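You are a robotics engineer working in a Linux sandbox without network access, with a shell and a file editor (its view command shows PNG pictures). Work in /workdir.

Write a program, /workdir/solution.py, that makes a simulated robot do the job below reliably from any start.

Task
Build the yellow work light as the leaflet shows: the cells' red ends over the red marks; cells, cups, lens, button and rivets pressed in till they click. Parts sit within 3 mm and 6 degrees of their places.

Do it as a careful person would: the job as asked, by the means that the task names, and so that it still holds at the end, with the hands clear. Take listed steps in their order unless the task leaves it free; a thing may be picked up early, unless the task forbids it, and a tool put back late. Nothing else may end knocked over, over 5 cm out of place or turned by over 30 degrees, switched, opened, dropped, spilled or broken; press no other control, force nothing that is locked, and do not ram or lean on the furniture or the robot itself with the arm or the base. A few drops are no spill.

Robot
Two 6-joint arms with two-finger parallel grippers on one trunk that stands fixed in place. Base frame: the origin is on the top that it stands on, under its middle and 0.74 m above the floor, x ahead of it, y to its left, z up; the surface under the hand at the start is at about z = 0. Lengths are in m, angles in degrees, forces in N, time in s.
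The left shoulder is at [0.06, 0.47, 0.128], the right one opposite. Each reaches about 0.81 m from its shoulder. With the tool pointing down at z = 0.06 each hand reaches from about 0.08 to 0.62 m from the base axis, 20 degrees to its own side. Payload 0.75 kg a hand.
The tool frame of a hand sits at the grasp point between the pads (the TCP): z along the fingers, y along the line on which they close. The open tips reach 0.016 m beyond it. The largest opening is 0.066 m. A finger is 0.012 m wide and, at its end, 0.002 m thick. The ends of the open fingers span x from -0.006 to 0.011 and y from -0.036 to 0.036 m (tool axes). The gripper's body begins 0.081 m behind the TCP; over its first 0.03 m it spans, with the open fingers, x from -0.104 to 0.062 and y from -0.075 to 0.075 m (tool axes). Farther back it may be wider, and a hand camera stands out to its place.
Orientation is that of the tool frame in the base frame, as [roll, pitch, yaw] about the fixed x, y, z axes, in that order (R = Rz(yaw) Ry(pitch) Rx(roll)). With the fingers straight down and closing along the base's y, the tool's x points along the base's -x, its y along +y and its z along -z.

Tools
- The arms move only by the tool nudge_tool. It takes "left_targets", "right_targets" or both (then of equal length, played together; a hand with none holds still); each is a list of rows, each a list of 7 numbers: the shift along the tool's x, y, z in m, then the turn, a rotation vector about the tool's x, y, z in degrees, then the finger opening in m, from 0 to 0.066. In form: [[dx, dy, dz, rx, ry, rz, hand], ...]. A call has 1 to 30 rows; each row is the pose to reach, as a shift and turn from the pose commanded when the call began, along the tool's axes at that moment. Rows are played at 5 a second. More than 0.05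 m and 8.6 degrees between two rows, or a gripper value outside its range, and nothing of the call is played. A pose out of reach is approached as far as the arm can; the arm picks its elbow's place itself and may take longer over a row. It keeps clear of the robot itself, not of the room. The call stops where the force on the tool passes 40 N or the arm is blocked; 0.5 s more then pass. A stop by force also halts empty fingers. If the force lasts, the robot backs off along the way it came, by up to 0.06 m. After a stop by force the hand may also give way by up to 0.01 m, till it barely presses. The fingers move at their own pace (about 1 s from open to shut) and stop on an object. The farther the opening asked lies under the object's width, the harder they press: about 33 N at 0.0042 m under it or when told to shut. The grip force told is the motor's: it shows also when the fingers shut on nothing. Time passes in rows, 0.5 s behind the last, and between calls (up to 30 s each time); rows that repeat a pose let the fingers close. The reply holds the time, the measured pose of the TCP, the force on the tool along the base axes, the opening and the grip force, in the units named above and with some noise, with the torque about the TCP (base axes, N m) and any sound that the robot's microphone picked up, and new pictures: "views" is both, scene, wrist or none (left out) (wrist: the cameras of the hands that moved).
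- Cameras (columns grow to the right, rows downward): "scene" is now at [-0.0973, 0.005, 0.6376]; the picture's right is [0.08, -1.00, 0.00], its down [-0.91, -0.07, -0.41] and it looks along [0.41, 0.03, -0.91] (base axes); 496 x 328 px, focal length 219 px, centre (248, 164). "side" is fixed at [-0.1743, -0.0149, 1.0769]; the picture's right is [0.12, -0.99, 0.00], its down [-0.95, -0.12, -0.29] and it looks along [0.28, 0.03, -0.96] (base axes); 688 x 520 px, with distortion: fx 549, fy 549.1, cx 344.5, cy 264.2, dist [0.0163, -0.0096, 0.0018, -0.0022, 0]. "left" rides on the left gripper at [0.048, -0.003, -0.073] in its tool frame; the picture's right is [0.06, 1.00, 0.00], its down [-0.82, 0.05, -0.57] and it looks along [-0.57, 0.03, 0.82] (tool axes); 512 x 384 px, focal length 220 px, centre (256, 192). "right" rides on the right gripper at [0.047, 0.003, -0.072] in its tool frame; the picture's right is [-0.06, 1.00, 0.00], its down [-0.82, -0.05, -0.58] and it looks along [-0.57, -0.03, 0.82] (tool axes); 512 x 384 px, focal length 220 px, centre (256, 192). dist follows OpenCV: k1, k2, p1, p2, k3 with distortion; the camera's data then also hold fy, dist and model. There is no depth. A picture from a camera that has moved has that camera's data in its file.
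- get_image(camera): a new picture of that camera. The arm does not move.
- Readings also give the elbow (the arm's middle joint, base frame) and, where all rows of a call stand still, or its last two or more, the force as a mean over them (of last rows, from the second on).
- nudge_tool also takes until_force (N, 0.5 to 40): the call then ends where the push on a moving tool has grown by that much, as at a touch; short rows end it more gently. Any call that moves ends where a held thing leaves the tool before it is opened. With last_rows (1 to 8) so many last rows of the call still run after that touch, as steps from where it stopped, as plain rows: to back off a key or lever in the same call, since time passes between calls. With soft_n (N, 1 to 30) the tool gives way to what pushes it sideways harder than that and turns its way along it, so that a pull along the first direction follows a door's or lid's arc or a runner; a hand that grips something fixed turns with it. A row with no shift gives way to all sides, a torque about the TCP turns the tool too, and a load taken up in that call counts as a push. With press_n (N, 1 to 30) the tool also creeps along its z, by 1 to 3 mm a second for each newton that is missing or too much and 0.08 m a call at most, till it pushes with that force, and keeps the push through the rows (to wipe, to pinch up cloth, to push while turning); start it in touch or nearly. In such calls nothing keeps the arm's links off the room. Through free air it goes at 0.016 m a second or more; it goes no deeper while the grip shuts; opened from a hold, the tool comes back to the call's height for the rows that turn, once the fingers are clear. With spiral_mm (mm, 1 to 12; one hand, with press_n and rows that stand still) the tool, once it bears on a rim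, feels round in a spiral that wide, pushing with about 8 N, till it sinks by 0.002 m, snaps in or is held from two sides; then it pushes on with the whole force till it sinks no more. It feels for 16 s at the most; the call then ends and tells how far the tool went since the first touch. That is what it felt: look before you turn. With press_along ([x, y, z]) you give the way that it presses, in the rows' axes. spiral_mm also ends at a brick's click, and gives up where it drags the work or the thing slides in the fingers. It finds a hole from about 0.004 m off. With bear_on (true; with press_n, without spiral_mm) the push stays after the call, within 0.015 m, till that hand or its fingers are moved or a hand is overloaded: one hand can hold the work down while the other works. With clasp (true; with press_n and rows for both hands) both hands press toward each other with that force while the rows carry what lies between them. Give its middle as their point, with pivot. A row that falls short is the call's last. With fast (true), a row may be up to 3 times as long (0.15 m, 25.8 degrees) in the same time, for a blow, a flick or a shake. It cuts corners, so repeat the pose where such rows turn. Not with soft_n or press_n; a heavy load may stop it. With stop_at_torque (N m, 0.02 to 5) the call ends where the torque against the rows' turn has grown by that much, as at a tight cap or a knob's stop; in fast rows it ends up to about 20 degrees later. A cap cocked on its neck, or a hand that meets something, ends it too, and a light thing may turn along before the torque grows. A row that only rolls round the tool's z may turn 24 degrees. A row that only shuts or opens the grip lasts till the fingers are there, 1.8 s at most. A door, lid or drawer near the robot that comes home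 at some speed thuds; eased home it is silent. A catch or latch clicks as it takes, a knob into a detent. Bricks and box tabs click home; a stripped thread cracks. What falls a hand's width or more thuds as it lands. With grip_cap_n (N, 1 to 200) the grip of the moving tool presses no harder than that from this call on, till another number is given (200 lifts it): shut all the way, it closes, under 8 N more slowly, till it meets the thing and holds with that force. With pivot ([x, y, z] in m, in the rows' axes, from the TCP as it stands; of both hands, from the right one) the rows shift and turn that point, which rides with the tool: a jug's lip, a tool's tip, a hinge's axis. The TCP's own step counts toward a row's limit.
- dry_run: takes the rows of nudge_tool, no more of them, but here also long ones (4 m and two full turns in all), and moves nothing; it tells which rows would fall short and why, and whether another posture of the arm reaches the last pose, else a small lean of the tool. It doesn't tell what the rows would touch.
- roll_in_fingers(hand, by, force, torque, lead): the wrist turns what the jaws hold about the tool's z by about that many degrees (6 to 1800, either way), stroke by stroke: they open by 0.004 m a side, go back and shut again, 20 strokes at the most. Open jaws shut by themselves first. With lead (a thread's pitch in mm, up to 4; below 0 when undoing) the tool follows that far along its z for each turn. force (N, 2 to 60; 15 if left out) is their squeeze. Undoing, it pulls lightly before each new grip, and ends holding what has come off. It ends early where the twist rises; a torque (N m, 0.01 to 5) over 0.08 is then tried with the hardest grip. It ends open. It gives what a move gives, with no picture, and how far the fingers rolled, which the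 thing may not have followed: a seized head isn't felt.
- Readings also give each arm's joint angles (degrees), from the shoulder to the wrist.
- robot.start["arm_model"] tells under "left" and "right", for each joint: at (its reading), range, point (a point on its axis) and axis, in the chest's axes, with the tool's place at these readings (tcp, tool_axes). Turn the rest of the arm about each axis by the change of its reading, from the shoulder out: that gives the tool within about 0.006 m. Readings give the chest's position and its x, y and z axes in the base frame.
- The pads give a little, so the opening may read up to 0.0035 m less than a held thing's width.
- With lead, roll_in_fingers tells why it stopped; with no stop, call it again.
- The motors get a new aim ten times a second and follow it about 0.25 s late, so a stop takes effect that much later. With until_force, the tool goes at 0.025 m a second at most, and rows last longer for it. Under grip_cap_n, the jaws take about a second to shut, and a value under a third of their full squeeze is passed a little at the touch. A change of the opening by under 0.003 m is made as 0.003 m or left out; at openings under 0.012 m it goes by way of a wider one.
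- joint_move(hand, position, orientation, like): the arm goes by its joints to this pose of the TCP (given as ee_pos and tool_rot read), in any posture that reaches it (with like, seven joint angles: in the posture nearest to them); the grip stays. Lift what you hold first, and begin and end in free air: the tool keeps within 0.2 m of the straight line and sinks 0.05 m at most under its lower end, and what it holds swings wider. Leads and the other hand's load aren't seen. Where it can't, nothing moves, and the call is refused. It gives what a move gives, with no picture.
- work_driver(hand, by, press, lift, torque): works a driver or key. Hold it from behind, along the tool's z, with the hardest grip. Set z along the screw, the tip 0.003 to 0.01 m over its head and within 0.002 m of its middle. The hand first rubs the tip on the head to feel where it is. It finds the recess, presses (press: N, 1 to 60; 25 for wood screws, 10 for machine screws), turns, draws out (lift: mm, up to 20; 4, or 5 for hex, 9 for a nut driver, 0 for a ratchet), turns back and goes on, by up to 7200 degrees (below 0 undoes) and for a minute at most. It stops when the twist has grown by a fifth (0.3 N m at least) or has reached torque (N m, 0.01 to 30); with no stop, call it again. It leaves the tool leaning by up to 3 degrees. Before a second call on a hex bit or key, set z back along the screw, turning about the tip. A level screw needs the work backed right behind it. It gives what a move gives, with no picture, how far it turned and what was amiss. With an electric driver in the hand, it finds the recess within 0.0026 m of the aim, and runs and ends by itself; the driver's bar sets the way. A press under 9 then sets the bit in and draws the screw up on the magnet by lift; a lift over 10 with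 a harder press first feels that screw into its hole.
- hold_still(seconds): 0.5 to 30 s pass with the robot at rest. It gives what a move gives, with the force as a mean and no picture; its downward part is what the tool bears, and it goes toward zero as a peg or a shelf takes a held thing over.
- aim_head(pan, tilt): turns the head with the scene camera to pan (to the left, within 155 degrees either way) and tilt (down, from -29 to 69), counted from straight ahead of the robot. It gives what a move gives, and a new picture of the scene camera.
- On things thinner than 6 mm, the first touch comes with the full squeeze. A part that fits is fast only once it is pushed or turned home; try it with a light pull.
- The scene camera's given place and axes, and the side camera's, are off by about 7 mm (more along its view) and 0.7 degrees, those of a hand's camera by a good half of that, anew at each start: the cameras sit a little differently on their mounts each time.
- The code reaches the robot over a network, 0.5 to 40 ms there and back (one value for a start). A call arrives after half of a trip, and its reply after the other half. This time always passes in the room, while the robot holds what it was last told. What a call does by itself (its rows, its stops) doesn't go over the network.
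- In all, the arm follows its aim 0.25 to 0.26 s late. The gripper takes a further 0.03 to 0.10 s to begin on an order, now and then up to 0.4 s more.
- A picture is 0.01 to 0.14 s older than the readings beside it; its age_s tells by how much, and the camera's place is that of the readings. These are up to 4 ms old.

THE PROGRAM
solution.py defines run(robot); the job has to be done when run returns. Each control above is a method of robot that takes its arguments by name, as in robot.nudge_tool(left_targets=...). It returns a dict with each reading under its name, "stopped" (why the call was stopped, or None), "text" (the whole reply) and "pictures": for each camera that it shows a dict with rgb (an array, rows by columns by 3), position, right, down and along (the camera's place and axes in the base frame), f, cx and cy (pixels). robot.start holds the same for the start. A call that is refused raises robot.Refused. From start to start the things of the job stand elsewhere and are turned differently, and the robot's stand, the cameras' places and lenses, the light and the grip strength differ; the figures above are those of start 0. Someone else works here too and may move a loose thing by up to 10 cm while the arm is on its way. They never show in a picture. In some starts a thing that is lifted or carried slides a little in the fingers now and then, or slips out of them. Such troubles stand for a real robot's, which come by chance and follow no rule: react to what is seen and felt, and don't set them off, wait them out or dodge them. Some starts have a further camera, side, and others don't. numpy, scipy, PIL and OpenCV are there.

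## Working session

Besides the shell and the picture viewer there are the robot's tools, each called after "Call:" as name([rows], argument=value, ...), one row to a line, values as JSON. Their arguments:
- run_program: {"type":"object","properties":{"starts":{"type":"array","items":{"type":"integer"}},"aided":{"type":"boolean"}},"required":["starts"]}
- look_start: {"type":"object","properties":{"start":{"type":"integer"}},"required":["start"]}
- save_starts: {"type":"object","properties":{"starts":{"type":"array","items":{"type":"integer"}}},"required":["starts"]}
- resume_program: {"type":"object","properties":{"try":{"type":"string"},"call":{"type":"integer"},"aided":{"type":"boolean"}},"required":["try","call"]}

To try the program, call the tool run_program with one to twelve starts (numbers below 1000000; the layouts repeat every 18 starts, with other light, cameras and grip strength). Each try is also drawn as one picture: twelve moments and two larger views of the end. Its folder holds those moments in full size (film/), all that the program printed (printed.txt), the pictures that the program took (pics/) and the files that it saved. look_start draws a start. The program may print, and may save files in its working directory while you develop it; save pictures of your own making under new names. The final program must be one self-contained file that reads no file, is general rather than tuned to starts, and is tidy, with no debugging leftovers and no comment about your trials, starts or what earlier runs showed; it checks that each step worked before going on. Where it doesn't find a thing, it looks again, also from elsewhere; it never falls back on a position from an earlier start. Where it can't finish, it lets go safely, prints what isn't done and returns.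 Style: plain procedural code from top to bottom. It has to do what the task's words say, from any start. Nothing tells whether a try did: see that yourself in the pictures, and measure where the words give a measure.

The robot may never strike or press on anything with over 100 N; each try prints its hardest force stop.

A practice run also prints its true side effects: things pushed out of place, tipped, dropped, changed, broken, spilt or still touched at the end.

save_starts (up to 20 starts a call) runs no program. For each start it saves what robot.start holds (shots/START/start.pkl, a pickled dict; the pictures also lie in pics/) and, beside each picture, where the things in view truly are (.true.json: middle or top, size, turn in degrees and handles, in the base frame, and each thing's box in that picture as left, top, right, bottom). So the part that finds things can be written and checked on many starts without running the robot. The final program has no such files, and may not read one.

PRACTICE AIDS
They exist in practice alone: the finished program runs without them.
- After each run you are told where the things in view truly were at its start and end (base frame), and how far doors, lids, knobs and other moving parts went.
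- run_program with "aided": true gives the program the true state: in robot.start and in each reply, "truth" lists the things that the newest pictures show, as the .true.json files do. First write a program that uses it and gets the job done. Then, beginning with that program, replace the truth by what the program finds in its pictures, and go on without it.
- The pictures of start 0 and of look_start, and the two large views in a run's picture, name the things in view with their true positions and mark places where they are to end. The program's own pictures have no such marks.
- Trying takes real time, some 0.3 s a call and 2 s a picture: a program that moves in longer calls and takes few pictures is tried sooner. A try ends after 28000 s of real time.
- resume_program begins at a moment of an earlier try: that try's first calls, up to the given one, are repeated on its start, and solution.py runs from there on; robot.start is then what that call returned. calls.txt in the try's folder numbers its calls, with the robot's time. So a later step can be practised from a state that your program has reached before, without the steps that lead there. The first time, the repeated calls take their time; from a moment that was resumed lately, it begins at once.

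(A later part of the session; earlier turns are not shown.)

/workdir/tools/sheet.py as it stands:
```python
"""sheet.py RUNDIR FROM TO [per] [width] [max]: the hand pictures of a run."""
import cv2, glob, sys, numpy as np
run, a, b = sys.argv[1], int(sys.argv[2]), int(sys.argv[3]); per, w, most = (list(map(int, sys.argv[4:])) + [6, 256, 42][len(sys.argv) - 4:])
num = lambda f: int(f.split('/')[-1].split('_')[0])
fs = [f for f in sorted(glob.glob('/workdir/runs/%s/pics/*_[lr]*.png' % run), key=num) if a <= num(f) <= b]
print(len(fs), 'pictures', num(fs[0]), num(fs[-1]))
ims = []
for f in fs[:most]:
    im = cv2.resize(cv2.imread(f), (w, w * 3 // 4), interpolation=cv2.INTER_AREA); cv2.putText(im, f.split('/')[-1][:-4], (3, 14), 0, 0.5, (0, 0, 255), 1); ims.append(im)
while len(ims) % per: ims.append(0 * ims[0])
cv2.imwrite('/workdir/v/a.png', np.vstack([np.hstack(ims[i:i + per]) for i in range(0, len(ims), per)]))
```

View /workdir/v/r9409.png

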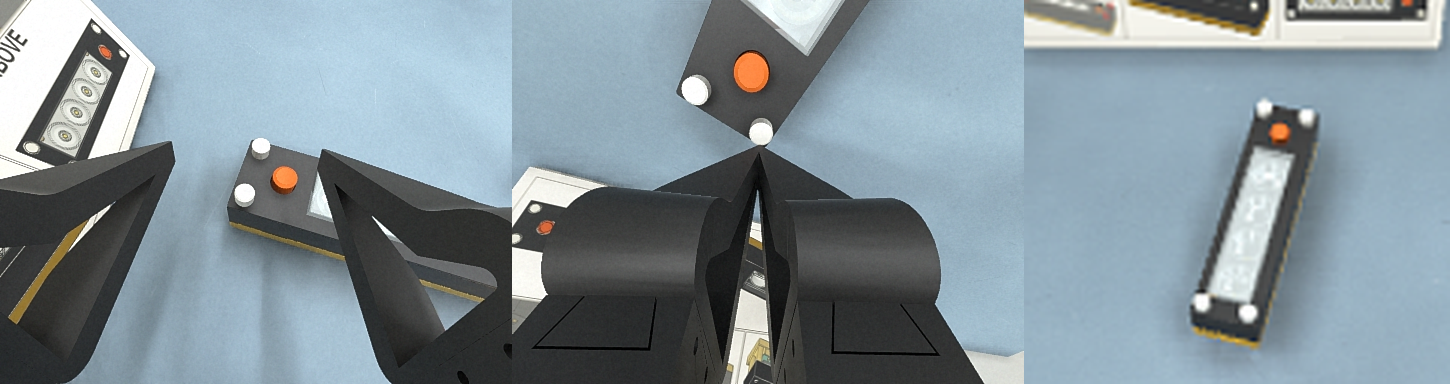

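View /workdir/v/b.png

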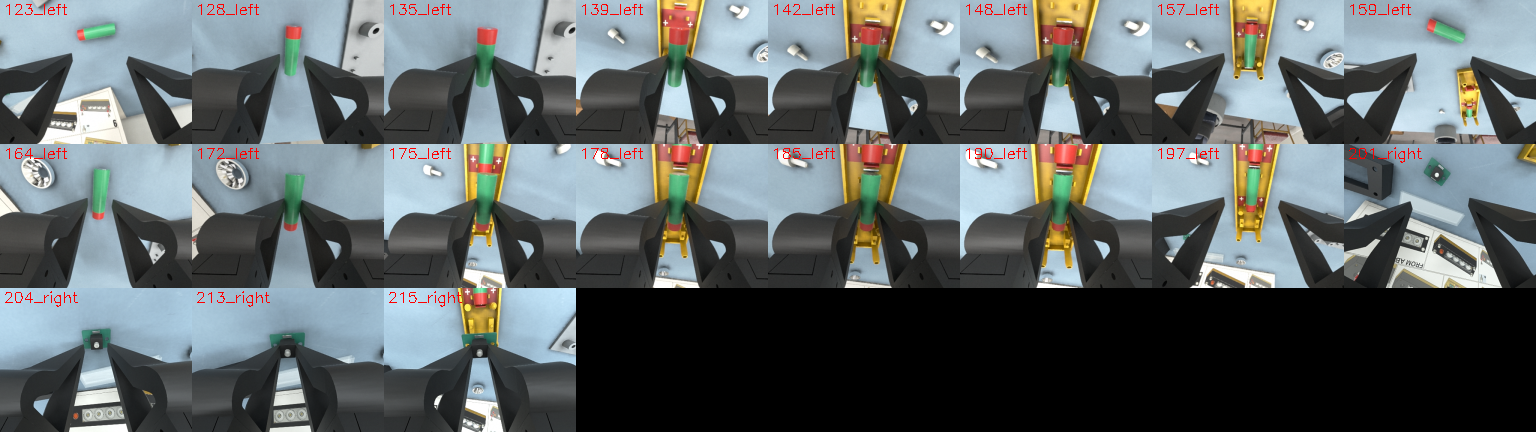

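```bash
cd /workdir; python3 tools/sheet.py 052_start9402 405 500 10 150 40; cp v/a.png v/b.png; python3 tools/sheet.py 052_start9403 560 990 14 110 112; cp v/a.png v/c.png; python3 tools/sheet.py 051_start9400 100 900 18 88 216
```

```text
14 pictures 405 484
69 pictures 576 959
118 pictures 100 864
```

View /workdir/v/b.png

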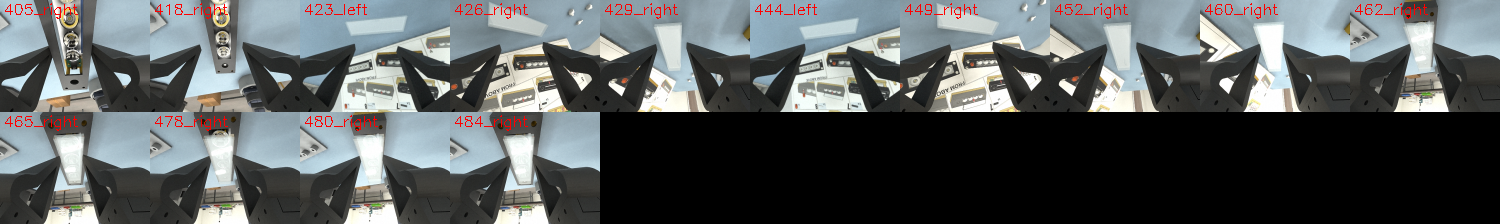

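View /workdir/v/c.png

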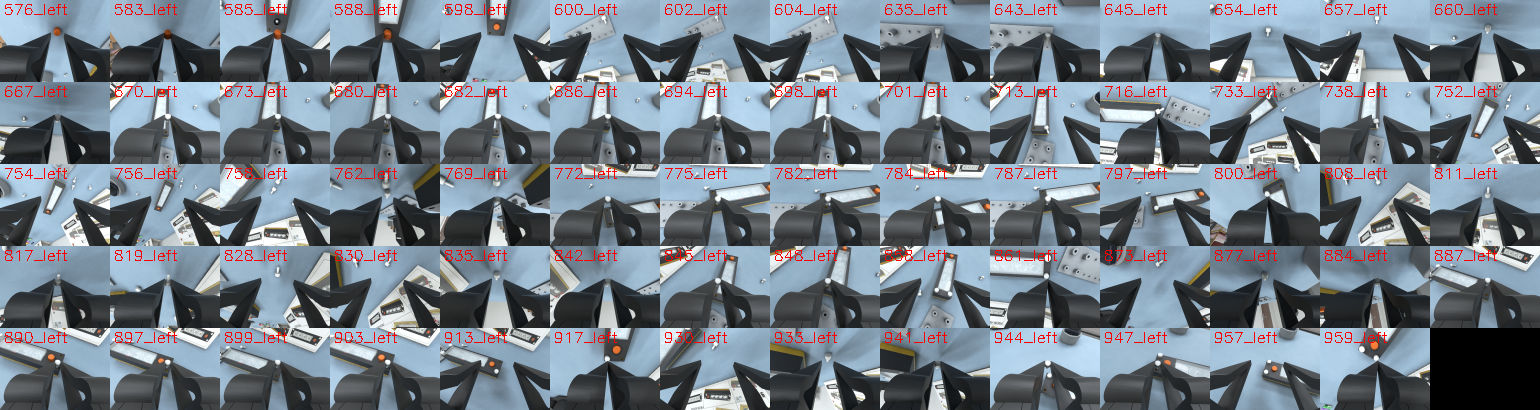

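View /workdir/v/a.png

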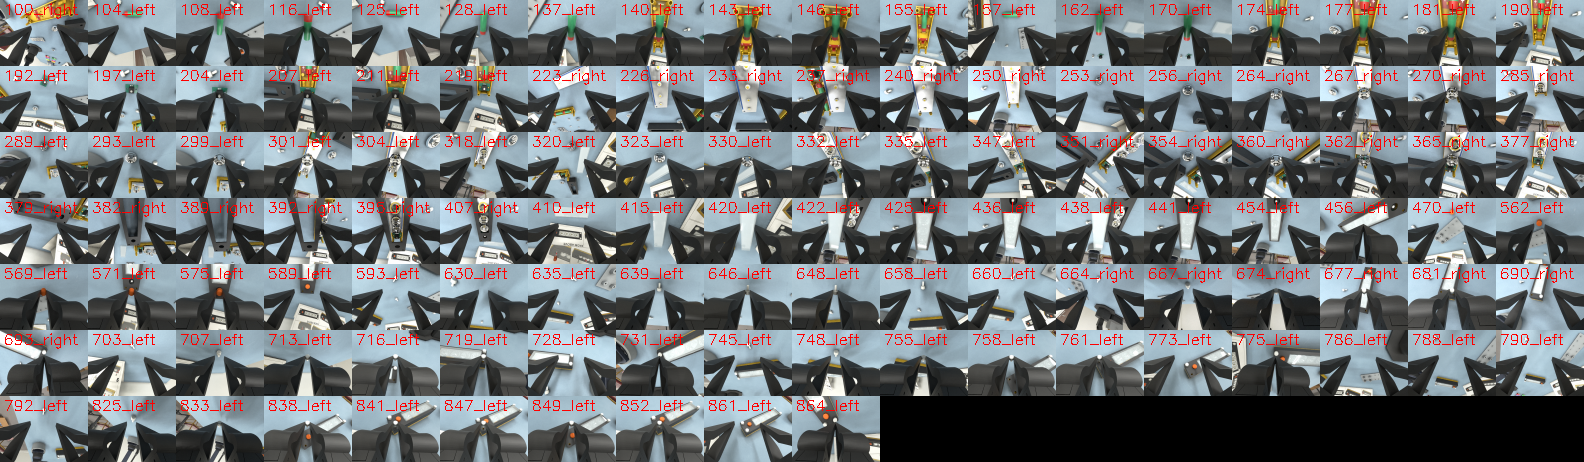

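```bash
cd /workdir; python3 tools/sheet.py 052_start9403 701 769 5 300 10; sed -n '/^def check_hold/,/^$/p;/^def holding/,/^$/p' solution.py
```

```text
11 pictures 701 769
def holding(arm):
    return abs(arm["opening"] + 1.5 - arm["width"]) < 4.5

def check_hold(arm):
    if arm["held"] and not holding(arm):
        raise Trouble("the %s is not in the fingers" % arm["held"]["kind"])
```

View /workdir/v/a.png

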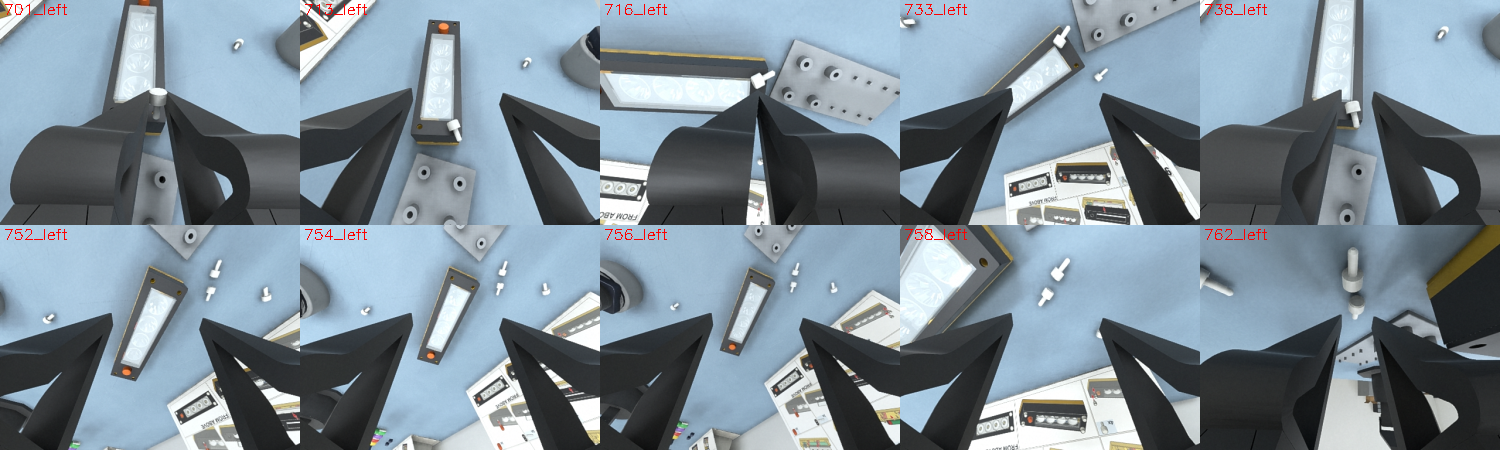

